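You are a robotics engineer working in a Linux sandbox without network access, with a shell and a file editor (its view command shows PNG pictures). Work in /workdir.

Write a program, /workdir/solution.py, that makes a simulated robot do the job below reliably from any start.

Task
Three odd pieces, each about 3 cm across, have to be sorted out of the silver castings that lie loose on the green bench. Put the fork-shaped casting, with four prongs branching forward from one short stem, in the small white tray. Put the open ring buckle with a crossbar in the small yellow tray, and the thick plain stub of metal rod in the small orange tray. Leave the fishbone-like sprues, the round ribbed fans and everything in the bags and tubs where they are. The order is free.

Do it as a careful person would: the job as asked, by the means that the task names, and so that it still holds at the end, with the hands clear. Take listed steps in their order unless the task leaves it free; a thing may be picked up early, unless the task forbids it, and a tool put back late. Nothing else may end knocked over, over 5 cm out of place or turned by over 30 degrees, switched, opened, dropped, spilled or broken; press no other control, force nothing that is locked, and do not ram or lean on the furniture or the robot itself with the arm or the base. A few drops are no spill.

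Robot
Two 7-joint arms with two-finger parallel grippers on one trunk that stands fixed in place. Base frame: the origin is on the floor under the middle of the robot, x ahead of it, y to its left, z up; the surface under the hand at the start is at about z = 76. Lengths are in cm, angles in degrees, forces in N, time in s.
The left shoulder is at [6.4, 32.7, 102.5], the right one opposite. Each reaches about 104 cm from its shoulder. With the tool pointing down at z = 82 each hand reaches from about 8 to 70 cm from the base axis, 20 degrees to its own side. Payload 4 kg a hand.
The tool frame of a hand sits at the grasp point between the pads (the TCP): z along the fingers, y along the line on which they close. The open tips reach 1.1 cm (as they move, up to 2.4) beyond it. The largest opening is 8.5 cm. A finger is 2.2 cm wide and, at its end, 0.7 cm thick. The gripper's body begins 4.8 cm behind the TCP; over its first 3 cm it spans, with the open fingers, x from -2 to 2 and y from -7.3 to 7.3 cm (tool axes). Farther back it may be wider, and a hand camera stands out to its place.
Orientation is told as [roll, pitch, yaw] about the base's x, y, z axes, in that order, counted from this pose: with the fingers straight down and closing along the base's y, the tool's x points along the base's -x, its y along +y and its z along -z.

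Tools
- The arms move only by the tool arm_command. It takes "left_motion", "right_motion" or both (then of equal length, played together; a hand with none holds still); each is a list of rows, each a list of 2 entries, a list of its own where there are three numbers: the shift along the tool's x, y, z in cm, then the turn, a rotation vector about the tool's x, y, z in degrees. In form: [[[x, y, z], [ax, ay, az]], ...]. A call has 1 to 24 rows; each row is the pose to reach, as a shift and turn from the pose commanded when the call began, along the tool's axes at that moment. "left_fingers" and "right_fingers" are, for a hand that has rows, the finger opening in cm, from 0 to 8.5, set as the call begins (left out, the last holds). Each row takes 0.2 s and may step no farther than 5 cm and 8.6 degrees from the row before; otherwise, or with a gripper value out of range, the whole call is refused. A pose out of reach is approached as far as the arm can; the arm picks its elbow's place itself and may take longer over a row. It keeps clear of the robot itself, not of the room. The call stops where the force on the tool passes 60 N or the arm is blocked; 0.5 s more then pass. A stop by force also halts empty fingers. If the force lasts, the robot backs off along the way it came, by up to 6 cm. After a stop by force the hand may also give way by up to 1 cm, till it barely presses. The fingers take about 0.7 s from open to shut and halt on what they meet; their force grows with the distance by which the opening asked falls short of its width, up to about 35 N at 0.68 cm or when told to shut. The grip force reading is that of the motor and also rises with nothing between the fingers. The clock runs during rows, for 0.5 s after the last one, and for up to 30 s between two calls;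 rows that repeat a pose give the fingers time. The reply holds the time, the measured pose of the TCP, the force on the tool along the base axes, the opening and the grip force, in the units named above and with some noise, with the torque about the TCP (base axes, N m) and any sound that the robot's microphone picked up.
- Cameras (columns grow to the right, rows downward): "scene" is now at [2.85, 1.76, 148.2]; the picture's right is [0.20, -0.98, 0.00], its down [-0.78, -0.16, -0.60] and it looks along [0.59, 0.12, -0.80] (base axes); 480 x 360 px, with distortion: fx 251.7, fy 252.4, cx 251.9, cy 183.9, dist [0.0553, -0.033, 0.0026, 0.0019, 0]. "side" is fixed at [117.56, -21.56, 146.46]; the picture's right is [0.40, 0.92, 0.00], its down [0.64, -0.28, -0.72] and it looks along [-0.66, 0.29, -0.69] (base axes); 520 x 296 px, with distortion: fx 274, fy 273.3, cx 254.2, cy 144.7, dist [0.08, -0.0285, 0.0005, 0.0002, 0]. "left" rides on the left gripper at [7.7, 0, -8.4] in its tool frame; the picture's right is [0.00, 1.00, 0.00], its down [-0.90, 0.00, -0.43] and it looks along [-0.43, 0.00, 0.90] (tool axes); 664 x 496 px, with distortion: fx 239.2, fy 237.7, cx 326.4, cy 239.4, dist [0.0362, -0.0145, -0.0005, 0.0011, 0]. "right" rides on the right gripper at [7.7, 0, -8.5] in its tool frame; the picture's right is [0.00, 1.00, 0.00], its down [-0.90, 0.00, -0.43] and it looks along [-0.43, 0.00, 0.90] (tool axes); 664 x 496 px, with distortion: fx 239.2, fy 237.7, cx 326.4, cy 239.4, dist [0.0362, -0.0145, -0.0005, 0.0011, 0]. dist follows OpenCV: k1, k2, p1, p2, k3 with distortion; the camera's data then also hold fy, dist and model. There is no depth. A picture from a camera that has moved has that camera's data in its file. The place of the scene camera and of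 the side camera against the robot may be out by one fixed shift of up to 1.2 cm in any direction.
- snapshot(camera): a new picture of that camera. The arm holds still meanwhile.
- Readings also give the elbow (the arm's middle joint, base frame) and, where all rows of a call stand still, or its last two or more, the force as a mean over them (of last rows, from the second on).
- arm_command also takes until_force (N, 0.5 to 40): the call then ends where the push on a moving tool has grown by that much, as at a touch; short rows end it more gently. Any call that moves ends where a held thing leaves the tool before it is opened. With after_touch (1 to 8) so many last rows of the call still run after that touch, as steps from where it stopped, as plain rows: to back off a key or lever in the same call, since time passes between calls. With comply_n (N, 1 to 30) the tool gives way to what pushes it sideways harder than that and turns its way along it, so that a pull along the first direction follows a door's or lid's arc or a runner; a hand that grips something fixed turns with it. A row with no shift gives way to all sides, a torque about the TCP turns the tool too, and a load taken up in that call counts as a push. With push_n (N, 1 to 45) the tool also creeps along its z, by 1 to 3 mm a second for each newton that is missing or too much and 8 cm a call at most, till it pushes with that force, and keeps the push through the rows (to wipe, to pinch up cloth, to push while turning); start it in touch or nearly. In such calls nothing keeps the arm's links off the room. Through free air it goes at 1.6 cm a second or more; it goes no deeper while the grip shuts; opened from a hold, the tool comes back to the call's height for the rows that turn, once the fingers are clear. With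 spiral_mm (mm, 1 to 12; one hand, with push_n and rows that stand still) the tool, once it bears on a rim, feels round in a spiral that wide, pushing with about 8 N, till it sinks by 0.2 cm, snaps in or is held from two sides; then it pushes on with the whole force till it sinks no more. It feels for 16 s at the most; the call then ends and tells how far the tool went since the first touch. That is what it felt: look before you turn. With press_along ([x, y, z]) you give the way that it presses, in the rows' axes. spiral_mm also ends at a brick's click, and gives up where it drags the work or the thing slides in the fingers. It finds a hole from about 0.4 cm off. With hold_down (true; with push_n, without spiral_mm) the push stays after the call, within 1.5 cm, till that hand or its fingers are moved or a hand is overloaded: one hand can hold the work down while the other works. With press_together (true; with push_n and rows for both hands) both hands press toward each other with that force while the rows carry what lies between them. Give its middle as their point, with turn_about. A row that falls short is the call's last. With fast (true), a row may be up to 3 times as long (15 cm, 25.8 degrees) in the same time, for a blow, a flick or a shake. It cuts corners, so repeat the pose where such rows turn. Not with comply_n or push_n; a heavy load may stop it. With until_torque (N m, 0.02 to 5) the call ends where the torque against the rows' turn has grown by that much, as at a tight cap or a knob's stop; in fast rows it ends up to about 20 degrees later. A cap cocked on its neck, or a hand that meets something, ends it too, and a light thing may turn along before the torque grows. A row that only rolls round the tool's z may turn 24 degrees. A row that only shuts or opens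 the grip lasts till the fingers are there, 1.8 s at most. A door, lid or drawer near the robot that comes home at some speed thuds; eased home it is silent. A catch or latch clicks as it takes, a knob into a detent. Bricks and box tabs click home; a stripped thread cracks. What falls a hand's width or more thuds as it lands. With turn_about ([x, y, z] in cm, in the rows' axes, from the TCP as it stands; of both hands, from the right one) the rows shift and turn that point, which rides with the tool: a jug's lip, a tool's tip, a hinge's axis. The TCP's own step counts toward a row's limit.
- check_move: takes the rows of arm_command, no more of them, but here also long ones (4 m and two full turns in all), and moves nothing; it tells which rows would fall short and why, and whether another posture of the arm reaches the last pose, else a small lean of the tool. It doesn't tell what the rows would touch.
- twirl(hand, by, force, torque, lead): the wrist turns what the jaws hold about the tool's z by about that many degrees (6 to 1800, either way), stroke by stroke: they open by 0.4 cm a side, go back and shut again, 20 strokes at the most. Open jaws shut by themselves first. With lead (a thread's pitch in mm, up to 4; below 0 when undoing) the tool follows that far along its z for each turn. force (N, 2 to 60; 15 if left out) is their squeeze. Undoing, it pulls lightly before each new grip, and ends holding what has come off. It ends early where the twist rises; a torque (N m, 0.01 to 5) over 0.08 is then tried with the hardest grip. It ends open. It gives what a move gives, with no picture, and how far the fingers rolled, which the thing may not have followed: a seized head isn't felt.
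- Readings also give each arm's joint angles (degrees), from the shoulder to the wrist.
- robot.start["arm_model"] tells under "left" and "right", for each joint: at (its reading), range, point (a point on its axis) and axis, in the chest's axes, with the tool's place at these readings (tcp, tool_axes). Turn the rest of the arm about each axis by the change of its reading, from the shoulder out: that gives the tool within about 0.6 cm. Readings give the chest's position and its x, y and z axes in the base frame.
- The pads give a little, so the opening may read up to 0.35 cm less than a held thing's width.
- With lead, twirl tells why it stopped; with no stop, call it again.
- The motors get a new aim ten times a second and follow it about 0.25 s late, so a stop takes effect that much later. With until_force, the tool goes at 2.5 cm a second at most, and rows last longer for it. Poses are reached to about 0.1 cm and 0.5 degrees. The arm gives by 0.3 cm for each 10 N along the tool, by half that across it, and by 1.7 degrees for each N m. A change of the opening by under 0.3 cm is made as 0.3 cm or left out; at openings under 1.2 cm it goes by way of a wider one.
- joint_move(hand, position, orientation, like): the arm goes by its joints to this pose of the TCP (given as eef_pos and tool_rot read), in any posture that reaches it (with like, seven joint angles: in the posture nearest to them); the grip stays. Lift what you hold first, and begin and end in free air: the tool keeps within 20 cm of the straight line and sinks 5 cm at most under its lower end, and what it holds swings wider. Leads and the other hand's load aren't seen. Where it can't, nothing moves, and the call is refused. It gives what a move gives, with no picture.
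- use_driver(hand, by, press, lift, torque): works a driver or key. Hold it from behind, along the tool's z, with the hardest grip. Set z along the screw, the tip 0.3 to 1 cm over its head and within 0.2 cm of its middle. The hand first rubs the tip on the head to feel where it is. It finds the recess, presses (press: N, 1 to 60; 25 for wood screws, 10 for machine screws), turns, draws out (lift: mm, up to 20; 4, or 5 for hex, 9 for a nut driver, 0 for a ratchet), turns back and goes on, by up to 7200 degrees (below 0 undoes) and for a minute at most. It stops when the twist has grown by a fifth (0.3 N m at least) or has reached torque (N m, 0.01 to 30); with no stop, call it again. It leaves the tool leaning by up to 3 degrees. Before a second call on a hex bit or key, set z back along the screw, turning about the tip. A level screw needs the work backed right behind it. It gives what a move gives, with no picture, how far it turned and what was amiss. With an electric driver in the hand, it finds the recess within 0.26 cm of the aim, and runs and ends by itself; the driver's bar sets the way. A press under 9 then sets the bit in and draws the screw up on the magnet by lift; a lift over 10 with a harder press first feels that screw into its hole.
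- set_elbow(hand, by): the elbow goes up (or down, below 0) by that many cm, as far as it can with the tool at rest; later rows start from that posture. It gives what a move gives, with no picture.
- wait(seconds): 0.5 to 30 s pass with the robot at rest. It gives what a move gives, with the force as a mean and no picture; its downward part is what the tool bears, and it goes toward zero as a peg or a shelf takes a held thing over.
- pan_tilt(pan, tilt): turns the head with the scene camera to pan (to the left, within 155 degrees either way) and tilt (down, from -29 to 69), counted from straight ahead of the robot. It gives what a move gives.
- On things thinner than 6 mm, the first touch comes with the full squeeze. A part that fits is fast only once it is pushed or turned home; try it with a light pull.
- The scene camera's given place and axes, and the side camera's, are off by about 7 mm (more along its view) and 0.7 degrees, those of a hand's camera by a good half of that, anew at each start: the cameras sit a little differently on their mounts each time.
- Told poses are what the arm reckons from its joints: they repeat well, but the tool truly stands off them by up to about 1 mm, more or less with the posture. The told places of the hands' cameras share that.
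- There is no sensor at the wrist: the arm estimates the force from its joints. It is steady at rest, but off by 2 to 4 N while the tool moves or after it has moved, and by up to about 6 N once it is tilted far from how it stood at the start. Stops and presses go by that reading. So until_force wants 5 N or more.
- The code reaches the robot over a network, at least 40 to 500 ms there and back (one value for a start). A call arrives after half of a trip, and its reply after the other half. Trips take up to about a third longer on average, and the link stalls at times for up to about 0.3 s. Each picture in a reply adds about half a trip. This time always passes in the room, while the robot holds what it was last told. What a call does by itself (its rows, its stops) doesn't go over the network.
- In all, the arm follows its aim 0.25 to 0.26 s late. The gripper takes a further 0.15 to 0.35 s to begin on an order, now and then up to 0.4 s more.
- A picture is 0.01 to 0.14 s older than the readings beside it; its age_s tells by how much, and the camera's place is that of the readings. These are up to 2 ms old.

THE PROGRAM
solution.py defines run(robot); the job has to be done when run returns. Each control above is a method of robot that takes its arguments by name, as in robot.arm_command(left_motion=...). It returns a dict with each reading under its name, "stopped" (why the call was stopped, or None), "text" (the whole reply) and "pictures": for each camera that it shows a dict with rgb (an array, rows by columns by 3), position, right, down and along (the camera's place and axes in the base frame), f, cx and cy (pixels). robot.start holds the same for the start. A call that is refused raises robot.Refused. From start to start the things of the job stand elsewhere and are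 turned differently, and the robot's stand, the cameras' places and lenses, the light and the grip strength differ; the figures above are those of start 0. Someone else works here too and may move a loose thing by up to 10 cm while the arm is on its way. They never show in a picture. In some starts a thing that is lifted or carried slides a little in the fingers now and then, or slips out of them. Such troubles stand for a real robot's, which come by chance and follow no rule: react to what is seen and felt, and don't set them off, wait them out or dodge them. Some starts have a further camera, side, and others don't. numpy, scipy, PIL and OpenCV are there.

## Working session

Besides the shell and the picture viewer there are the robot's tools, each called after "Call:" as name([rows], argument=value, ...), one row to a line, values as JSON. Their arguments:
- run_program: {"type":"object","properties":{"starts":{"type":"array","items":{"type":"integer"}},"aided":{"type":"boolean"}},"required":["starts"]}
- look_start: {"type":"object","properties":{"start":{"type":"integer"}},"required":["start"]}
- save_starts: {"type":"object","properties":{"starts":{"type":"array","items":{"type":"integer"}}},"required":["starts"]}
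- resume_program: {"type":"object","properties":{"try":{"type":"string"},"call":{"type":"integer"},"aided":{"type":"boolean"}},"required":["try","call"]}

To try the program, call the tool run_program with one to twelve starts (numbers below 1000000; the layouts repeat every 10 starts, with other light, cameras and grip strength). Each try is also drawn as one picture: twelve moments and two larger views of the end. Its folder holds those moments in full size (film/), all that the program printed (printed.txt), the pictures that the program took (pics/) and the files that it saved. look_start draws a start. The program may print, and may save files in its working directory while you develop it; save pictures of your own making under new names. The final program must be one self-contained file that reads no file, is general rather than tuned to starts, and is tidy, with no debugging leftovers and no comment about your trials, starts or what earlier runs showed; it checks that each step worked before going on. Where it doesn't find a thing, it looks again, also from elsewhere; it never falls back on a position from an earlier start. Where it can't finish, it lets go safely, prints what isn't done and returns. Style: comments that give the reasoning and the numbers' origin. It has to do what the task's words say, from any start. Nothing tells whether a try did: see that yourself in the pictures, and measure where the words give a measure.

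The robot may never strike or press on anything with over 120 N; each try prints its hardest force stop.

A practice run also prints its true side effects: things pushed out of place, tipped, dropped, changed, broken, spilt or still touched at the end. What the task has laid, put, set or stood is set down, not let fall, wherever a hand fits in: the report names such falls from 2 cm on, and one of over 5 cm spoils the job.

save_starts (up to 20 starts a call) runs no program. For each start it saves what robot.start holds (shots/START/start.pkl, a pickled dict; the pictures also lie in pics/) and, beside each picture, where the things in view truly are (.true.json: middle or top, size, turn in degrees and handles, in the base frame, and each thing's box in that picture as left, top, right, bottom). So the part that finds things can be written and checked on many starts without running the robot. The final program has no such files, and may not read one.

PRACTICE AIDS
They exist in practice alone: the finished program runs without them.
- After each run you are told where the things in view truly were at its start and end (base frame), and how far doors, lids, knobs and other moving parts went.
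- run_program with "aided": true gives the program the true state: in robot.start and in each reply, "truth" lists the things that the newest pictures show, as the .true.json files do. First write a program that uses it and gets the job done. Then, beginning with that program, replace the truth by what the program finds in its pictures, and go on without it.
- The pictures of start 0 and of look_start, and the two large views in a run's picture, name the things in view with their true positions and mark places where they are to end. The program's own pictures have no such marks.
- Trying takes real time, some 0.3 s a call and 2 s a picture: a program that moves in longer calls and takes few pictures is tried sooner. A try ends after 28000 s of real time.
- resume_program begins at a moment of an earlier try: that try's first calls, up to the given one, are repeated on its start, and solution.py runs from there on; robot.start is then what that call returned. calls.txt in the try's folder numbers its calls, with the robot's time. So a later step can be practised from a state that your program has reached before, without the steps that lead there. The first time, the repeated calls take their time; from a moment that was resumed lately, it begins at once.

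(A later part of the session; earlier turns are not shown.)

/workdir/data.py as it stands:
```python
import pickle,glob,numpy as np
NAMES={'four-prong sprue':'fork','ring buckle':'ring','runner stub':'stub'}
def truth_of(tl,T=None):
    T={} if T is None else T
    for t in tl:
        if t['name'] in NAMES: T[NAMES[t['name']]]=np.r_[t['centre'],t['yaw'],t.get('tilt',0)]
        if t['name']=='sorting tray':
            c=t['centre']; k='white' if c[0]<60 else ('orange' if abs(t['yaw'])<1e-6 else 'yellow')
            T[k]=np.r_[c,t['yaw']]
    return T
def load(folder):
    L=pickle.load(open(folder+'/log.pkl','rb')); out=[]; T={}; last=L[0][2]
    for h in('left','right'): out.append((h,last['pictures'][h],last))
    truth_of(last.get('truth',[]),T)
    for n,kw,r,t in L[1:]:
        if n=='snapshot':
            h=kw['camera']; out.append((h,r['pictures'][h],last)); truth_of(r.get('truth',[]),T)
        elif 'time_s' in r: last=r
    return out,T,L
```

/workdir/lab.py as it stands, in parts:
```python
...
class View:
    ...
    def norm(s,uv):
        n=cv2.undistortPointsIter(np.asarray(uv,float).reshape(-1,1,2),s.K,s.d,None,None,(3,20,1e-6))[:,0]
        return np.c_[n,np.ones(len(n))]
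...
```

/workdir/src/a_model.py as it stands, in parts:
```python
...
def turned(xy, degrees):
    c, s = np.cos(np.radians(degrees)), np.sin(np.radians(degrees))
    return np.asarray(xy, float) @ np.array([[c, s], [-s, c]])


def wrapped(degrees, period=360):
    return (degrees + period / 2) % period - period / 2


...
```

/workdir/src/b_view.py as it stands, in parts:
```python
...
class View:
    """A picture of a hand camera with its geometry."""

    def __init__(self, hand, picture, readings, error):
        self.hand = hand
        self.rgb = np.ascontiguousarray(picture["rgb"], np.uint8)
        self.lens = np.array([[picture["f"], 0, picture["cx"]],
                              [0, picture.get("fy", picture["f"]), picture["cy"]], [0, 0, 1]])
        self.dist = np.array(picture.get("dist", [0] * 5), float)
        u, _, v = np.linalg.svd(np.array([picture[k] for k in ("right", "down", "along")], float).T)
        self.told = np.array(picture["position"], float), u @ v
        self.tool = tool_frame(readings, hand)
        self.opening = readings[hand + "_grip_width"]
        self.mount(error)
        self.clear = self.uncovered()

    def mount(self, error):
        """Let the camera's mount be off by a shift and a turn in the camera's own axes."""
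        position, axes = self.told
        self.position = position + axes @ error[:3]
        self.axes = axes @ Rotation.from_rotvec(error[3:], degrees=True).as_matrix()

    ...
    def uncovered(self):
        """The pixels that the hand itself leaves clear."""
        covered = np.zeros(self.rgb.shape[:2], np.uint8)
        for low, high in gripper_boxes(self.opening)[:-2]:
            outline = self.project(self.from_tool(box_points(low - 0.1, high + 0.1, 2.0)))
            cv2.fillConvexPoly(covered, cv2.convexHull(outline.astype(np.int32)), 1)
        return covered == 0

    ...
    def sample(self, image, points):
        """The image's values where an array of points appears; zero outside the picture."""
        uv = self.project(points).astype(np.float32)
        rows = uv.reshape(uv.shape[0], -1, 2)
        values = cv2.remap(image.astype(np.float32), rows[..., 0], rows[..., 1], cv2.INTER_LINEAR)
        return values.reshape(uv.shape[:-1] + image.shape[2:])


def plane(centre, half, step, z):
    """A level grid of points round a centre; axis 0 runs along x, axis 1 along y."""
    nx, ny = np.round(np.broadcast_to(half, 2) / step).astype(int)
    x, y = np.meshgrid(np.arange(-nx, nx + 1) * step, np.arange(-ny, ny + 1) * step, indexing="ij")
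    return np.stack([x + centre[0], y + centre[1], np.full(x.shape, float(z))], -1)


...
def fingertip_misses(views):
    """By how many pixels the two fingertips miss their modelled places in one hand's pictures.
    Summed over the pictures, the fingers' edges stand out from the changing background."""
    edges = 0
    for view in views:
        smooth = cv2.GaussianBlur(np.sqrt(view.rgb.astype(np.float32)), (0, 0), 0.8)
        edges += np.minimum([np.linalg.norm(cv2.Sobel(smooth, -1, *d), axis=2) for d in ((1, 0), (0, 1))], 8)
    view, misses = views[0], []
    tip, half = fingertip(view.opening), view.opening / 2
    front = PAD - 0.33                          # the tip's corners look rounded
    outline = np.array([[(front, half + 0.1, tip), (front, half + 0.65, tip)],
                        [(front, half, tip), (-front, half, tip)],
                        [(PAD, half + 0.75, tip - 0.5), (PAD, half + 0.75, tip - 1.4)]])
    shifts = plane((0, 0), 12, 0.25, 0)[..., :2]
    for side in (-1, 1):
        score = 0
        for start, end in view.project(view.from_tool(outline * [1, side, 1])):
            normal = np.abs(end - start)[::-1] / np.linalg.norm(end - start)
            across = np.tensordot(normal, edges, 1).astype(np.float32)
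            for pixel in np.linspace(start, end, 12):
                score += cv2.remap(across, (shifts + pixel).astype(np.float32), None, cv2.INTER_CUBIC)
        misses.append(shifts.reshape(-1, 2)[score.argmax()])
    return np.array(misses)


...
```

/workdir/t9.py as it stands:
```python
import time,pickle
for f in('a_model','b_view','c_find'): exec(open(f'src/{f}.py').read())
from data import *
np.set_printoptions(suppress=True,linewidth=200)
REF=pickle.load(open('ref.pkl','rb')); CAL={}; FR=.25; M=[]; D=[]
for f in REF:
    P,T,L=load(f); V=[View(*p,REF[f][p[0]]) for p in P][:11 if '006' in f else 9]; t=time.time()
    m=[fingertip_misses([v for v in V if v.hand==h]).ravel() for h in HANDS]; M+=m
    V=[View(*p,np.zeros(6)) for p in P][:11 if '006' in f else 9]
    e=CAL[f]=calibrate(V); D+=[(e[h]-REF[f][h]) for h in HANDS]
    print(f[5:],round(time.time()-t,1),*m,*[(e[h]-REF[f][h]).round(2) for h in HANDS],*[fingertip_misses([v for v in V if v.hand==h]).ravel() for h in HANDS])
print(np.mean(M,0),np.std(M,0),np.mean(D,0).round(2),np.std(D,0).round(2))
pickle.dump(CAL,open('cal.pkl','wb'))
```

```bash
cd /workdir; python3 t9.py | cut -c1-200; cat > t11.py <<'E'
import pickle,cv2,numpy as np
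from data import *
P,T,L=load('runs/006_start29')
im=[cv2.resize(p[1]['rgb'],None,fx=.6,fy=.6,interpolation=cv2.INTER_AREA) for p in P]; im.append(im[0]*0)
cv2.imwrite('view/a.png',np.vstack([np.hstack(im[i*4:i*4+4]) for i in range(3)])[...,::-1])
E
python3 t11.py
```

```text
006_start20 6.6 [ 2.5   1.75 -3.25  2.25] [3.75 3.   1.25 2.25] [ 0.03 -0.08  0.    0.06 -0.06 -0.  ] [-0.06 -0.15  0.01 -0.05 -0.22  0.04] [ 2.75 -0.25 -3.    0.25] [ 1.25  0.25 -1.25 -0.5 ]
006_start21 6.2 [3.   5.5  0.25 1.  ] [4.75 4.25 1.5  0.  ] [-0.07 -0.14  0.04  0.07 -0.03  0.01] [-0.16 -0.09  0.07 -0.04  0.05  0.08] [ 2.    0.75 -1.75 -2.25] [ 2.    2.   -2.5  -1.75]
006_start22 4.8 [-0.25  1.25  0.    1.  ] [-0.5   0.75 -1.5   1.25] [ 0.02 -0.08 -0.03 -0.08 -0.04  0.05] [ 0.05 -0.04 -0.08  0.06 -0.03  0.07] [-0.25 -0.25  0.25  0.  ] [-0.25 -0.5   0.25  0.5 ]
006_start23 4.4 [ 3.5   4.25 -0.25  1.75] [ 4.75  1.75  1.75 -1.25] [-0.04 -0.02  0.1   0.01 -0.17  0.  ] [-0.14 -0.01  0.06 -0.02 -0.06 -0.  ] [ 2.5  -1.   -2.75  1.  ] [ 3.  -1.5 -2.  -1.5]
006_start24 5.2 [ 6.5   0.5   4.75 -0.25] [ 0.25 -2.5  -2.   -1.75] [-0.28 -0.11 -0.25 -0.32 -0.    0.1 ] [ 0.07  0.14 -0.09  0.23 -0.09  0.05] [-1.25  0.    1.25  0.  ] [ 0.5  -0.25 -0.5   0.25]
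006_start25 5.4 [ 1.25  0.25 -2.25  0.5 ] [6.   2.   2.25 1.5 ] [ 0.03 -0.    0.02  0.07 -0.03 -0.05] [-0.19 -0.1  -0.05 -0.03  0.    0.02] [ 2.    0.   -1.75  0.  ] [ 1.25 -0.25 -1.5   0.  ]
006_start26 4.7 [ 4.5  0.5  4.  -1. ] [ 0.5 -0.5  0.  -1.5] [-0.25 -0.01 -0.15 -0.    0.25  0.01] [-0.05  0.06  0.03  0.01  0.17  0.1 ] [-1.25  0.5   1.   -0.5 ] [ 0.5   0.25 -0.5   0.  ]
006_start27 4.7 [ 2.5   3.75 -1.    3.75] [4.75 0.5  1.75 0.25] [-0.03 -0.19  0.16 -0.17  0.01  0.17] [-0.09 -0.11  0.13  0.03 -0.02  0.02] [ 2.75 -0.25 -3.    0.25] [ 3.5  -2.25 -1.5  -2.5 ]
006_start28 5.1 [ 1.25 -1.   -3.   -1.5 ] [4.75 6.75 2.5  1.  ] [ 0.05  0.07  0.    0.04 -0.07  0.04] [-0.14 -0.15  0.05  0.07 -0.01  0.13] [ 2.    0.25 -2.25 -0.25] [ 2.75 -2.5  -1.5  -2.5 ]
006_start29 4.8 [ 0.5 -1.5 -1.  -1.5] [ 1.5   0.75 -1.25  0.75] [ 0.    0.05 -0.13 -0.07  0.03  0.  ] [ 0.01 -0.03 -0.09  0.06 -0.02  0.09] [-0.25  0.    0.25  0.  ] [ 0.75  0.   -0.5   0.  ]
004_start0 4.0 [ 3.5  3.   4.  -0.5] [ 0.25  1.5  -1.5   1.25] [-0.19 -0.02 -0.09 -0.06  0.06  0.08] [ 0.08 -0.09 -0.   -0.1  -0.18  0.03] [-0.5  -0.25  0.75 -0.25] [ 0.75  0.   -0.75 -0.25]
004_start3 4.1 [ 1.75  1.25 -2.75  1.5 ] [ 3.    1.25 -2.5   1.75] [ 0.03 -0.06 -0.03  0.04 -0.06 -0.04] [-0.01 -0.11 -0.05 -0.15 -0.05  0.01] [ 2.  0. -2.  0.] [ 2.   -0.25 -2.25  0.25]
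[2.67708333 1.625      0.07291667 0.52083333] [1.99149123 2.13478141 2.29410382 1.4140601 ] [-0.06 -0.05 -0.02 -0.01 -0.02  0.04] [0.1  0.08 0.09 0.1  0.1  0.05]
```

View /workdir/view/a.png

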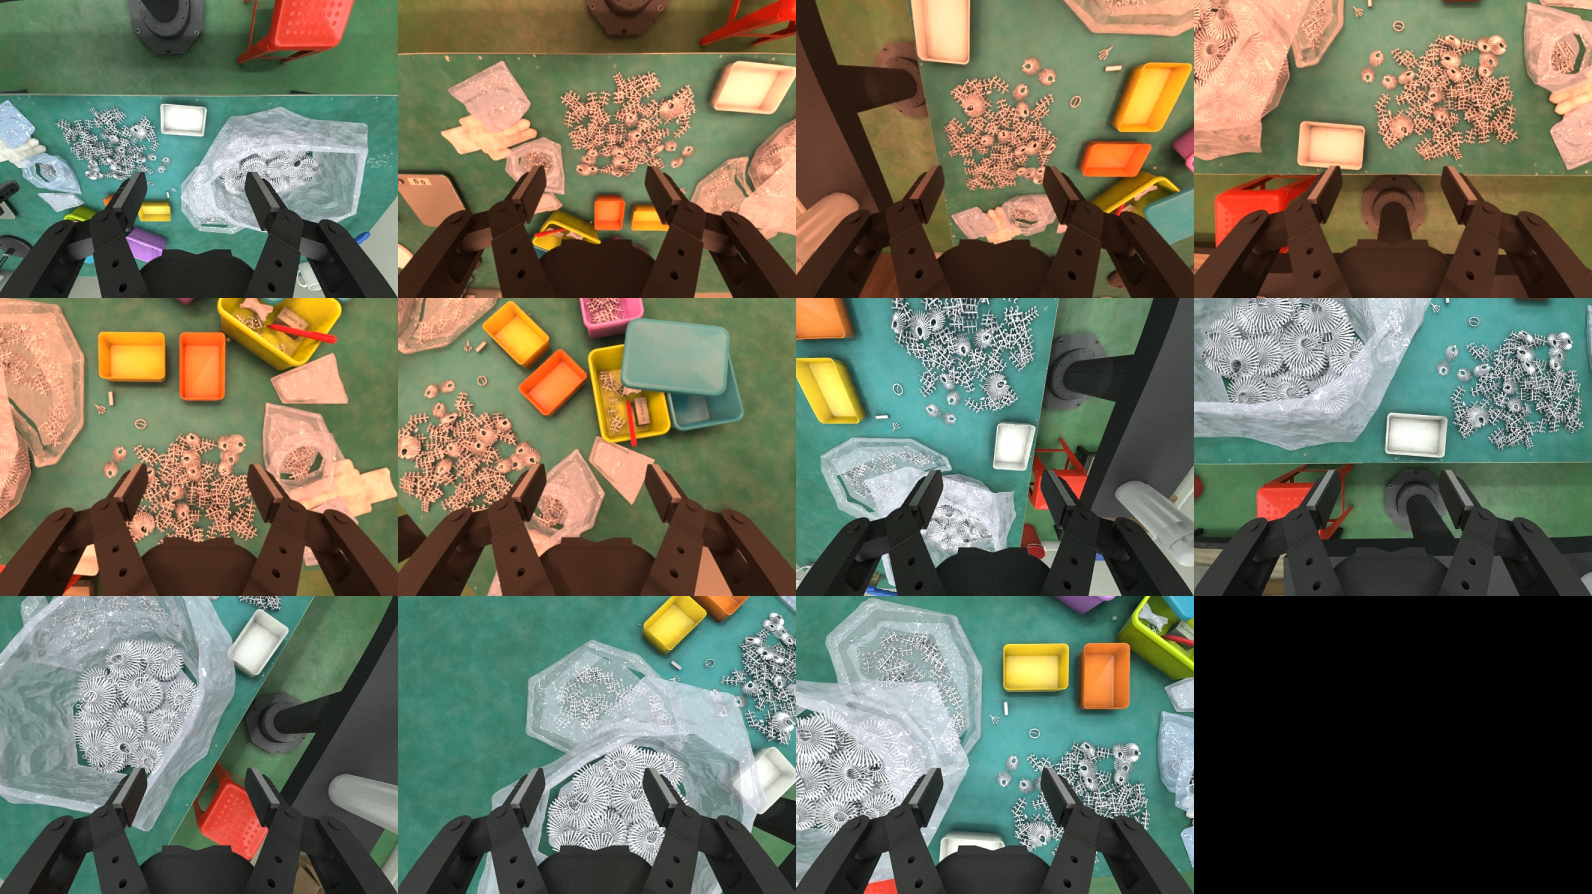

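```bash
cd /workdir; python3 - <<'E'
s=open('src/b_view.py').read()
s=s.replace('''                        [(front, half, tip), (-front, half, tip)],
                        [(PAD, half + 0.75, tip - 0.5), (PAD, half + 0.75, tip - 1.4)]])''','''                        [(front - 0.2, half, tip), (0.2 - front, half, tip)]])''')
open('src/b_view.py','w').write(s)
E
python3 t9.py | cut -c1-200
cat > t10.py <<'E'
import time,pickle
for f in('a_model','b_view','c_find'): exec(open(f'src/{f}.py').read())
from data import *
np.set_printoptions(suppress=True,linewidth=220,precision=2)
def ab(c): return np.array([np.log(c[...,1]/c[...,0]),np.log(c[...,2]/c[...,1]),np.log(c[...,1])]).T
for s in range(30):
    S=pickle.load(open(f'shots/{s}/start.pkl','rb')) if s<20 else load(f'runs/006_start{s}')[2][0][2]
    T=truth_of(load(f'runs/006_start{20+s%10}')[2][0][2]['truth']); o=[]
    for h in HANDS:
        v=View(h,S['pictures'][h],S,np.zeros(6)); grey=v.rgb[440:,290:380].reshape(-1,3).mean(0)
        im=cv2.GaussianBlur(v.rgb.astype(np.float32),(0,0),1)*grey.mean()/grey+4
        g=plane(AREA_MIDDLE,AREA_HALF,1,76); q=ab(v.sample(im,g)[v.sample(v.clear,g)>.99]); b=q[(q[:,0]>.3)&(q[:,1]>-.3)]
        g=plane((0,0),(4,2),.5,78); g[...,:2]=turned(g[...,:2],T['white'][3])+T['white'][:2]; q=v.sample(im,g)[v.sample(v.clear,g)>.99]
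        o+=[grey.round().astype(int),np.median(b,0),np.median(ab(q),0) if len(q)>20 else '-']
    print(s,*o)
E
python3 t10.py
```

```text
006_start20 6.4 [ 1.25 -1.   -2.    0.  ] [2.5  1.25 2.   1.  ] [ 0.03  0.03  0.    0.06 -0.06 -0.  ] [-0.05 -0.07  0.01 -0.05 -0.22  0.04] [ 1.75 -0.5  -1.75  0.5 ] [ 0.5   0.25 -0.25 -0.25]
006_start21 4.5 [ 3.5  -1.25  1.   -0.5 ] [ 4.25 -2.    2.5  -1.5 ] [-0.1   0.07  0.04  0.07 -0.03  0.01] [-0.16  0.09  0.07 -0.04  0.05  0.08] [ 1.75 -0.25 -1.5   0.25] [ 1.5 -0.5 -1.5  0.5]
006_start22 4.3 [-1.25 -1.25  0.25 -0.25] [-1.   -0.75 -0.5  -0.25] [ 0.04  0.01 -0.03 -0.08 -0.04  0.05] [ 0.05  0.03 -0.08  0.06 -0.03  0.07] [-1.   -0.75  1.25  0.5 ] [-0.75 -0.5   0.75  0.25]
006_start23 4.4 [ 3.25 -1.5   0.25  0.25] [ 4.5  -3.5   2.75 -2.75] [-0.04  0.04  0.1   0.01 -0.17  0.  ] [-0.16  0.15  0.06 -0.02 -0.06 -0.  ] [ 2.5  -1.   -2.25  0.75] [ 1.25 -0.5  -1.5   0.25]
006_start24 6.5 [ 5.5  -2.    5.5  -1.75] [-0.75 -4.   -1.   -3.75] [-0.27 -0.02 -0.25 -0.32 -0.    0.1 ] [ 0.07  0.22 -0.09  0.23 -0.09  0.05] [-1.5  -0.25  2.    0.25] [-0.25 -0.25  0.5   0.25]
006_start25 6.2 [ 0.25 -1.75 -1.   -1.75] [ 5.    0.    3.   -0.25] [ 0.02  0.1   0.02  0.07 -0.03 -0.05] [-0.19 -0.01 -0.05 -0.03  0.    0.02] [ 0.75  0.   -0.75 -0.25] [ 0.5  0.  -0.5  0. ]
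006_start26 5.8 [ 3.5  -1.25  4.75 -2.5 ] [ 0.   -2.    1.25 -3.75] [-0.25  0.06 -0.15 -0.    0.25  0.01] [-0.07  0.14  0.03  0.01  0.17  0.1 ] [-1.75  0.75  1.75 -0.5 ] [-0.5   0.75  0.25 -0.5 ]
006_start27 4.9 [ 1.5   1.5  -0.25  1.5 ] [ 4.  -1.   2.5 -2. ] [-0.02 -0.08  0.16 -0.17  0.01  0.17] [-0.15  0.09  0.13  0.03 -0.02  0.02] [ 2.   -0.25 -1.75  0.25] [ 1.75  0.25 -1.75 -0.5 ]
006_start28 5.1 [ 0.   -3.5  -1.75 -3.75] [ 4.5   0.25  3.5  -1.25] [ 0.07  0.18  0.    0.04 -0.07  0.04] [-0.17  0.04  0.05  0.07 -0.01  0.13] [ 1.  0. -1.  0.] [ 1.   0.5 -1.  -0.5]
006_start29 4.5 [-0.25 -2.25  0.   -2.25] [ 0.75 -0.75  0.25 -1.  ] [ 0.01  0.07 -0.13 -0.07  0.03  0.  ] [-0.01  0.04 -0.09  0.06 -0.02  0.09] [-1.  0.  1.  0.] [-0.25  0.    0.25  0.  ]
004_start0 3.9 [ 3.   -1.5   4.75 -2.  ] [-0.75 -0.75 -0.75 -0.75] [-0.18  0.05 -0.09 -0.06  0.06  0.08] [ 0.09  0.02 -0.   -0.1  -0.18  0.03] [-1.5   0.    1.75 -0.25] [0.   0.   0.25 0.  ]
004_start3 4.4 [ 0.25 -1.25 -1.75 -1.  ] [ 2.25  0.5  -1.5  -0.5 ] [ 0.05  0.06 -0.03  0.04 -0.06 -0.04] [-0.01 -0.04 -0.05 -0.15 -0.05  0.01] [ 1.    0.   -0.75  0.  ] [ 1.5  0.5 -1.5 -0.5]
[ 1.90625    -1.23958333  0.98958333 -1.28125   ] [2.10383145 1.32774709 2.1907466  1.38690396] [-0.06  0.05 -0.02 -0.01 -0.02  0.04] [0.11 0.07 0.09 0.1  0.1  0.05]
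0 [24 23 22] [0.58 0.01 4.63] [-0.    0.04  5.33] [25 25 23] [0.58 0.02 4.68] [-0.01  0.06  5.34]
1 [25 26 23] [0.59 0.04 4.69] [-0.    0.05  5.23] [20 18 14] [0.6  0.09 4.56] [0.01 0.13 5.12]
2 [33 34 31] [0.54 0.02 4.72] [-0.07  0.04  5.39] [19 19 18] [0.58 0.05 4.64] [-0.03  0.06  5.2 ]
3 [26 28 28] [ 0.57 -0.    4.81] [-0.03  0.01  5.47] [26 26 24] [0.56 0.02 4.75] [-0.03  0.05  5.44]
4 [31 41 38] [0.38 0.04 4.58] [-0.26  0.05  5.28] [26 35 37] [ 0.44 -0.01  4.59] [-0.2   0.    5.28]
5 [24 25 24] [0.59 0.03 4.75] [-0.01  0.03  5.39] [19 21 19] [0.55 0.03 4.59] [-0.05  0.05  5.27]
6 [22 23 21] [0.61 0.04 4.58] [-0.02  0.04  5.17] [28 28 25] [0.57 0.04 4.79] [-0.03  0.06  5.35]
7 [27 26 23] [0.62 0.01 4.68] [0.01 0.05 5.33] [18 19 17] [0.58 0.05 4.49] [-0.04  0.06  5.11]
8 [21 22 20] [0.59 0.03 4.63] [-0.02  0.06  5.34] [26 26 23] [0.58 0.04 4.73] [-0.02  0.07  5.42]
9 [24 26 25] [0.59 0.02 4.7 ] [-0.03  0.04  5.38] [29 30 28] [0.58 0.04 4.9 ] [-0.03  0.07  5.52]
10 [21 23 22] [0.58 0.   4.65] [-0.03  0.05  5.33] [27 28 25] [0.57 0.03 4.81] [-0.02  0.07  5.45]
11 [34 35 32] [0.57 0.01 4.96] [-0.02  0.07  5.52] [29 29 25] [0.57 0.04 4.93] [-0.03  0.11  5.48]
12 [31 32 30] [0.59 0.02 4.79] [-0.03  0.04  5.36] [30 31 29] [0.58 0.05 4.83] [-0.04  0.06  5.38]
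13 [29 33 31] [0.49 0.05 4.67] [-0.13  0.05  5.25] [24 24 22] [0.57 0.03 4.7 ] [-0.02  0.06  5.35]
14 [38 40 38] [0.55 0.01 5.02] [-0.04  0.05  5.53] [32 33 32] [ 0.54 -0.02  4.76] [-0.04  0.01  5.41]
15 [37 45 39] [0.38 0.05 4.71] [-0.24  0.08  5.31] [37 38 34] [0.53 0.04 4.92] [-0.04  0.09  5.51]
16 [39 38 33] [0.59 0.02 5.01] [0.03 0.11 5.53] [26 25 22] [0.58 0.03 4.75] [-0.01  0.07  5.3 ]
17 [24 25 23] [0.58 0.01 4.65] [-0.03  0.05  5.31] [29 31 29] [0.54 0.02 4.76] [-0.06  0.05  5.41]
18 [25 25 21] [0.58 0.04 4.72] [-0.    0.07  5.44] [23 24 22] [0.56 0.02 4.71] [-0.03  0.06  5.38]
19 [40 39 36] [ 0.57 -0.    5.01] [0.03 0.09 5.53] [34 35 32] [0.56 0.02 4.97] [-0.    0.09  5.52]
20 [28 27 23] [0.57 0.04 4.78] [0.02 0.11 5.51] [22 21 16] [0.6  0.1  4.59] [0.   0.15 5.32]
21 [16 17 15] [0.6  0.05 4.59] [-0.01  0.06  5.17] [26 27 25] [0.55 0.02 4.7 ] [-0.07  0.04  5.32]
22 [23 25 24] [0.57 0.01 4.64] [-0.05  0.04  5.34] [28 31 29] [0.55 0.03 4.86] [-0.1   0.05  5.5 ]
23 [26 24 21] [0.6  0.03 4.68] [0.01 0.07 5.32] [26 27 25] [0.58 0.05 4.79] [-0.03  0.07  5.42]
24 [26 27 25] [0.56 0.01 4.72] [-0.02  0.06  5.42] [30 31 28] [0.58 0.02 4.84] [-0.01  0.06  5.49]
25 [34 36 33] [0.56 0.02 4.96] [-0.05  0.08  5.51] [25 23 20] [0.6  0.07 4.73] [0.   0.09 5.44]
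26 [20 20 17] [0.6  0.04 4.5 ] [-0.01  0.07  5.04] [17 17 14] [0.6  0.09 4.46] [-0.02  0.1   4.94]
27 [17 19 19] [0.6  0.01 4.5 ] [-0.04  0.02  5.14] [18 19 17] [0.58 0.06 4.49] [-0.04  0.07  5.16]
28 [21 22 19] [0.56 0.04 4.56] [-0.02  0.08  5.28] [46 69 64] [ 0.31 -0.09  4.44] [-0.42  0.01  5.25]
29 [35 36 33] [0.56 0.01 4.93] [-0.03  0.09  5.51] [44 25 15] [0.59 0.21 5.  ] [0.56 0.27 5.67]
```

```bash
cd /workdir; sed -i 's/front = PAD - 0.33 /front = PAD - 0.26 /' src/b_view.py; python3 t9.py | tail -1
cat > t10.py <<'E'
import time,pickle
for f in('a_model','b_view','c_find'): exec(open(f'src/{f}.py').read())
from data import *
np.set_printoptions(suppress=True,linewidth=220,precision=2)
CAL=pickle.load(open('cal.pkl','rb')); ims=[]
for f in CAL:
    P,T,L=load(f); V=[View(*p,CAL[f][p[0]]) for p in P][:11 if '006' in f else 9]
    if '004' in f: T=truth_of(L[0][2]['truth'])
    for h in HANDS:
        W=[v for v in V if v.hand==h]; g=plane(AREA_MIDDLE,AREA_HALF,1,76)
        Q=[np.log(v.sample(v.rgb,g)[v.sample(v.clear,g)>.99]+4) for v in W]; q=np.concatenate(Q)
        a=q[:,1]+q[:,2]-2*q[:,0]; lo,hi=np.percentile(a,[70,90]); ref=np.median(q[(a>lo)&(a<hi)],0)
        o=[ref,np.array([np.median(q[(a>lo)&(a<hi),1])-ref[1] for q in Q for a in [q[:,1]+q[:,2]-2*q[:,0]]])]
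        for k in('white','yellow','orange'):
            g=plane((0,0),(6,4),.5,79); g[...,:2]=turned(g[...,:2],T[k][3])+T[k][:2]
            q=np.concatenate([np.log(v.sample(v.rgb,g)[v.sample(v.clear,g)>.99]+4) for v in W])-ref
            o.append(np.median(q,0))
        print(f[9:],h[0],*o)
E
python3 t10.py
```

```text
[ 2.125      -0.03125     0.77083333 -0.08333333] [2.12744957 1.31757452 2.1793499  1.35143956] [-0.06 -0.   -0.02 -0.01 -0.02  0.04] [0.1  0.07 0.09 0.1  0.1  0.05]
start20 l [4.32 4.88 4.76] [-0.03 -0.    0.   -0.04 -0.02  0.07] [1.11 0.52 0.56] [ 1.16  0.4  -0.66] [ 1.15 -0.05 -0.78]
start20 r [4.15 4.71 4.56] [-0.02 -0.03  0.04 -0.01  0.06] [1.14 0.53 0.56] [ 1.14  0.34 -0.94] [ 1.14 -0.04 -0.67]
start21 l [4.02 4.67 4.62] [-0.04  0.06  0.08  0.03 -0.06 -0.04] [1.15 0.53 0.56] [ 1.19  0.4  -0.6 ] [ 1.18 -0.08 -0.86]
start21 r [4.19 4.78 4.71] [-0.01  0.03 -0.03 -0.05  0.11] [1.06 0.43 0.45] [ 1.18  0.37 -0.76] [ 1.19 -0.   -0.59]
start22 l [4.   4.66 4.59] [ 0.    0.08  0.13 -0.03 -0.05 -0.03] [1.16 0.55 0.62] [ 1.24  0.44 -0.58] [ 1.23 -0.03 -0.76]
start22 r [4.11 4.77 4.75] [ 0.19 -0.03 -0.03 -0.05 -0.12] [1.14 0.52 0.53] [ 1.18  0.38 -0.6 ] [ 1.18 -0.05 -0.69]
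start23 l [4.15 4.68 4.56] [ 0.02  0.1  -0.02  0.01 -0.04 -0.01] [1.08 0.49 0.55] [ 1.16  0.38 -0.7 ] [ 1.04 -0.18 -0.97]
start23 r [4.26 4.89 4.85] [-0.03 -0.03  0.01 -0.    0.07] [1.07 0.45 0.46] [ 1.13  0.34 -0.71] [ 1.13 -0.06 -0.7 ]
start24 l [4.14 4.71 4.64] [ 0.04  0.01 -0.02 -0.07 -0.01 -0.01] [1.13 0.56 0.61] [ 1.15  0.4  -0.8 ] [ 1.11 -0.11 -0.9 ]
start24 r [4.22 4.83 4.76] [ 0.06  0.07 -0.14  0.01 -0.04] [1.13 0.52 0.55] [ 1.16  0.37 -0.67] [ 1.16 -0.04 -0.65]
start25 l [4.37 4.98 4.88] [ 0.02 -0.04  0.02  0.03 -0.01  0.01] [1.08 0.5  0.58] [ 1.15  0.39 -0.56] [ 1.12 -0.1  -0.84]
start25 r [4.24 4.78 4.7 ] [-0.01  0.01  0.16 -0.08 -0.05] [1.13 0.53 0.54] [ 1.13  0.35 -0.77] [ 1.13 -0.05 -0.71]
start26 l [4.01 4.62 4.48] [-0.07  0.03  0.07 -0.02 -0.05  0.06] [1.12 0.5  0.58] [ 1.23  0.43 -0.67] [ 1.2  -0.05 -0.81]
start26 r [4.04 4.65 4.56] [-0.11  0.07  0.04 -0.05  0.15] [1.02 0.4  0.41] [ 1.19  0.38 -0.55] [ 1.16 -0.03 -0.67]
start27 l [3.9  4.59 4.54] [-0.08 -0.   -0.04  0.1   0.    0.03] [1.17 0.54 0.61] [ 1.24  0.42 -0.65] [ 1.21 -0.06 -0.8 ]
start27 r [3.96 4.61 4.57] [-0.02  0.1  -0.03 -0.14  0.08] [1.1  0.46 0.46] [ 1.18  0.36 -0.8 ] [ 1.18 -0.06 -0.7 ]
start28 l [4.13 4.71 4.6 ] [-0.07  0.    0.07  0.07  0.    0.01] [1.13 0.56 0.6 ] [ 1.16  0.41 -0.66] [ 1.16 -0.03 -0.8 ]
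start28 r [4.15 4.73 4.65] [-0.04 -0.03  0.02  0.05  0.02] [1.11 0.51 0.52] [ 1.14  0.36 -0.8 ] [ 1.15 -0.04 -0.72]
start29 l [4.37 4.97 4.87] [ 0.01  0.03 -0.03 -0.1  -0.02  0.02] [1.07 0.5  0.55] [ 1.14  0.39 -0.59] [ 1.14 -0.02 -0.73]
start29 r [4.75 4.89 4.57] [-0.01 -0.04 -0.01  0.01  0.04] [0.81 0.5  0.54] [ 0.81  0.35 -0.64] [ 0.81 -0.03 -0.63]
start0 l [4.07 4.66 4.6 ] [ 0.02  0.01  0.03 -0.03 -0.02] [1.17 0.56 0.59] [ 1.15  0.36 -0.7 ] [ 1.17 -0.04 -0.81]
start0 r [4.09 4.7  4.65] [ 0.08 -0.02 -0.01 -0.05] [1.13 0.51 0.53] [ 1.15  0.36 -0.83] [ 1.17 -0.02 -0.63]
start3 l [4.17 4.83 4.82] [ 0.01  0.03  0.03 -0.03 -0.01] [1.11 0.5  0.54] [ 1.17  0.38 -0.64] [ 1.17 -0.06 -0.81]
start3 r [4.18 4.79 4.74] [ 0.04  0.03  0.02 -0.1 ] [1.14 0.53 0.55] [ 1.17  0.38 -0.67] [ 1.18 -0.03 -0.69]
```

```bash
cd /workdir; python3 - <<'E'
s=open('src/b_view.py').read()
s=s.replace("def __init__(self, hand, picture, readings, error):","def __init__(self, hand, picture, readings):")
s=s.replace('''        self.mount(error)
        self.clear = self.uncovered()
''','''        self.mount(np.zeros(6))
        self.clear = self.uncovered()
        self.tone = self.bare = None

    def adopt(self, error, bench_colour):
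        """Apply the camera's calibration.  Colours are kept as logarithms relative to the
        bench's, which takes out the colour cast and the exposure."""
        self.mount(error)
        self.clear = self.uncovered()
        tone = np.log(cv2.GaussianBlur(self.rgb.astype(np.float32), (0, 0), 0.7) + 4) - bench_colour
        red, green, blue = tone.transpose(2, 0, 1)
        # Film over the bench is redder than the bench by 0.3, silver by 0.6.
        greenish = self.clear & (red - green < 0.2) & (np.abs(blue - green) < 0.22)
        self.tone = tone - (np.median(green[greenish]) if greenish.sum() > 5000 else 0)
        self.bare = greenish & (self.tone[..., 1] < 0.33)
''')
s+='''

def bench_colour(views):
    """The bench's colour in one camera: it is the greenest third of the work area,
    but for a little that is bluer still."""
    grid = plane(AREA_MIDDLE, AREA_HALF, 1.0, BENCH)
    colours = np.log(np.concatenate([v.sample(v.rgb, grid)[v.sample(v.clear, grid) > 0.99] for v in views]) + 4)
    greenness = colours @ [-2, 1, 1]
    low, high = np.percentile(greenness, [70, 90])
    return np.median(colours[(greenness >= low) & (greenness <= high)], axis=0)
'''
open('src/b_view.py','w').write(s)
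s=open('src/c_find.py').read()
s+='''

# ---------------------------------------------------------------- finding the trays

TRAY_HALF, RIM, TRAY_FLOOR = np.array([6.5, 4.5]), 3.2, 0.2     # measured on the trays


def outside_tray(xy, tray):
    """Distance outside a tray's rim; negative inside."""
    return (np.abs(turned(xy - tray[:2], -tray[2])) - TRAY_HALF).max(axis=-1)


def tray_colour(view, white):
    """How much each pixel looks like the white tray, or like a yellow or orange one.
    Red may be saturated in the picture, so green and blue decide."""
    red, green, blue = view.tone.transpose(2, 0, 1)
    if white:
        return np.clip((np.minimum(green, blue) - 0.15) / 0.25, 0, 1) * np.clip(3 - np.abs(blue - green) / 0.07, 0, 1)
    return (red - blue > 0.9) & (red > 0.3)


def find_trays(views, white, count):
    grid = plane(AREA_MIDDLE, AREA_HALF, 0.25, BENCH + RIM)
    seen = np.array([v.sample(v.clear, grid) > 0.99 for v in views])
    colour = np.array([v.sample(tray_colour(v, white), grid) for v in views])
    known = seen.any(axis=0)
    shown = np.where(known, (colour * seen).sum(0) / np.maximum(seen.sum(0), 1), 0.5).astype(np.float32)
    global DBG; DBG=shown
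    around = plane((0, 0), 10, 0.25, 0)[..., :2]
    yaws, scores = np.arange(0, 180, 3), []
    for yaw in yaws:
        edge = outside_tray(around, np.array([0, 0, yaw]))
        inside, lip, band = edge < 0, (edge < 0) & (edge > -0.8), (edge > 0) & (edge < 1.0)
        kernel = (inside / inside.sum() + lip / lip.sum()) / 2 - band / band.sum()
        scores.append(cv2.filter2D(shown, -1, kernel))
    best, turn = np.max(scores, axis=0), np.argmax(scores, axis=0)
    found = []
    for _ in range(count):
        i = np.unravel_index(best.argmax(), best.shape)
        found.append((best[i], np.r_[grid[i][:2], yaws[turn[i]]]))
        best[np.linalg.norm(grid[..., :2] - grid[i][:2], axis=-1) < 8] = 0
    return found
'''
open('src/c_find.py','w').write(s)
E
cat >> data.py <<'E'
def survey_views(f,G,n=None):
    CAL=pickle.load(open('cal.pkl','rb'))
    P,T,L=load(f); V=[G['View'](*p) for p in P][:n or (11 if '006' in f else 9)]
    if '004' in f: T=truth_of(L[0][2]['truth'])
    for h in ('left','right'):
        W=[v for v in V if v.hand==h]; c=G['bench_colour'](W)
        for v in W: v.adopt(CAL[f][h],c)
    return V,T
SETS=[f'runs/006_start{s}' for s in range(20,30)]+['runs/004_start0','runs/004_start3']
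E
cat > t12.py <<'E'
import time,pickle
for f in('a_model','b_view','c_find'): exec(open(f'src/{f}.py').read())
from data import *
np.set_printoptions(suppress=True,linewidth=220,precision=2)
ims=[]
for f in SETS:
    V,T=survey_views(f,globals()); t=time.time(); o=[]; im=[]
    for white,n in((True,2),(False,3)):
        for s,tr in find_trays(V,white,n):
            k=min(('white','yellow','orange'),key=lambda k:np.linalg.norm(T[k][:2]-tr[:2])); d=np.r_[tr[:2]-T[k][:2],wrapped(tr[2]-T[k][3],180)]
            o.append(f'{k[0]} {s:.2f} {d}' if np.linalg.norm(d[:2])<3 else f'X {s:.2f} {tr[:2]}')
        im.append(DBG)
    ims.append((np.dstack([im[0],im[0]*.5+im[1]*.5,im[1]])*255).astype(np.uint8)[::-1,::-1])
    print(f[9:],round(time.time()-t,1),*o)
cv2.imwrite('view/a.png',np.vstack([np.hstack(ims[i*4:i*4+4]) for i in range(3)]))
E
python3 t12.py
```

```text
start20 1.8 w 0.76 [0.   0.05 0.  ] X 0.38 [ 80.5  -30.75] o 0.80 [0. 0. 0.] y 0.74 [-0.15  0.1   0.  ] X 0.55 [25. 45.]
start21 1.6 w 0.77 [0.35 0.05 0.  ] X 0.34 [ 25.   -27.25] y 0.83 [0. 0. 0.] o 0.79 [0. 0. 0.] X 0.35 [25. 45.]
start22 1.4 w 0.73 [ 0.05  0.15 -1.  ] X 0.31 [ 69.5 -38. ] y 0.80 [0. 0. 0.] o 0.78 [0. 0. 0.] X 0.31 [ 81.25 -39.75]
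start23 1.4 w 0.63 [0.2 0.2 1. ] X 0.35 [ 75.75 -35.25] o 0.81 [-0.25  0.25  0.  ] y 0.80 [0. 0. 0.] X 0.47 [26. 44.]
start24 1.4 w 0.72 [ 0.2   0.05 -1.  ] X 0.30 [ 79.25 -41.25] o 0.82 [ 0.   -0.25  0.  ] y 0.66 [-0.1  -0.15  1.  ] X 0.41 [26.5 45. ]
start25 1.3 w 0.69 [0.   0.05 0.  ] X 0.29 [103.75   1.25] o 0.78 [0. 0. 0.] y 0.74 [0.05 0.   2.  ] X 0.38 [25.5 37. ]
start26 1.4 w 0.76 [-0.05 -0.1  -1.  ] X 0.41 [ 25.  -29.5] o 0.78 [ 0.   -0.25  0.  ] y 0.75 [ 0.05 -0.2  -1.  ] X 0.41 [ 25.  -29.5]
start27 1.3 w 0.67 [0.05 0.1  0.  ] X 0.36 [ 69.75 -35.  ] o 0.75 [-0.25  0.    0.  ] y 0.75 [-0.05  0.   -1.  ] X 0.35 [ 82.   -33.75]
start28 1.2 w 0.76 [ 0.05 -0.05  0.  ] X 0.36 [ 80.5  -35.25] o 0.84 [-0.25  0.    0.  ] y 0.72 [-0.15 -0.1  -4.  ] X 0.58 [25. 45.]
start29 1.3 w 0.75 [0.15 0.15 2.  ] X 0.33 [ 80.25 -35.  ] o 0.86 [0. 0. 0.] y 0.79 [0. 0. 0.] X 0.58 [25. 44.]
start0 2.7 w 0.81 [ 0.  -0.2  0. ] X 0.45 [ 79.75 -29.25] o 0.81 [-0.25  0.    0.  ] y 0.75 [-0.15 -0.15  0.  ] X 0.44 [ 91.5  -27.25]
start3 1.6 w 0.76 [ 0.2  -0.05  1.  ] X 0.35 [ 74.25 -34.  ] o 0.81 [0. 0. 0.] y 0.80 [0. 0. 0.] X 0.43 [ 87.   -33.25]
```

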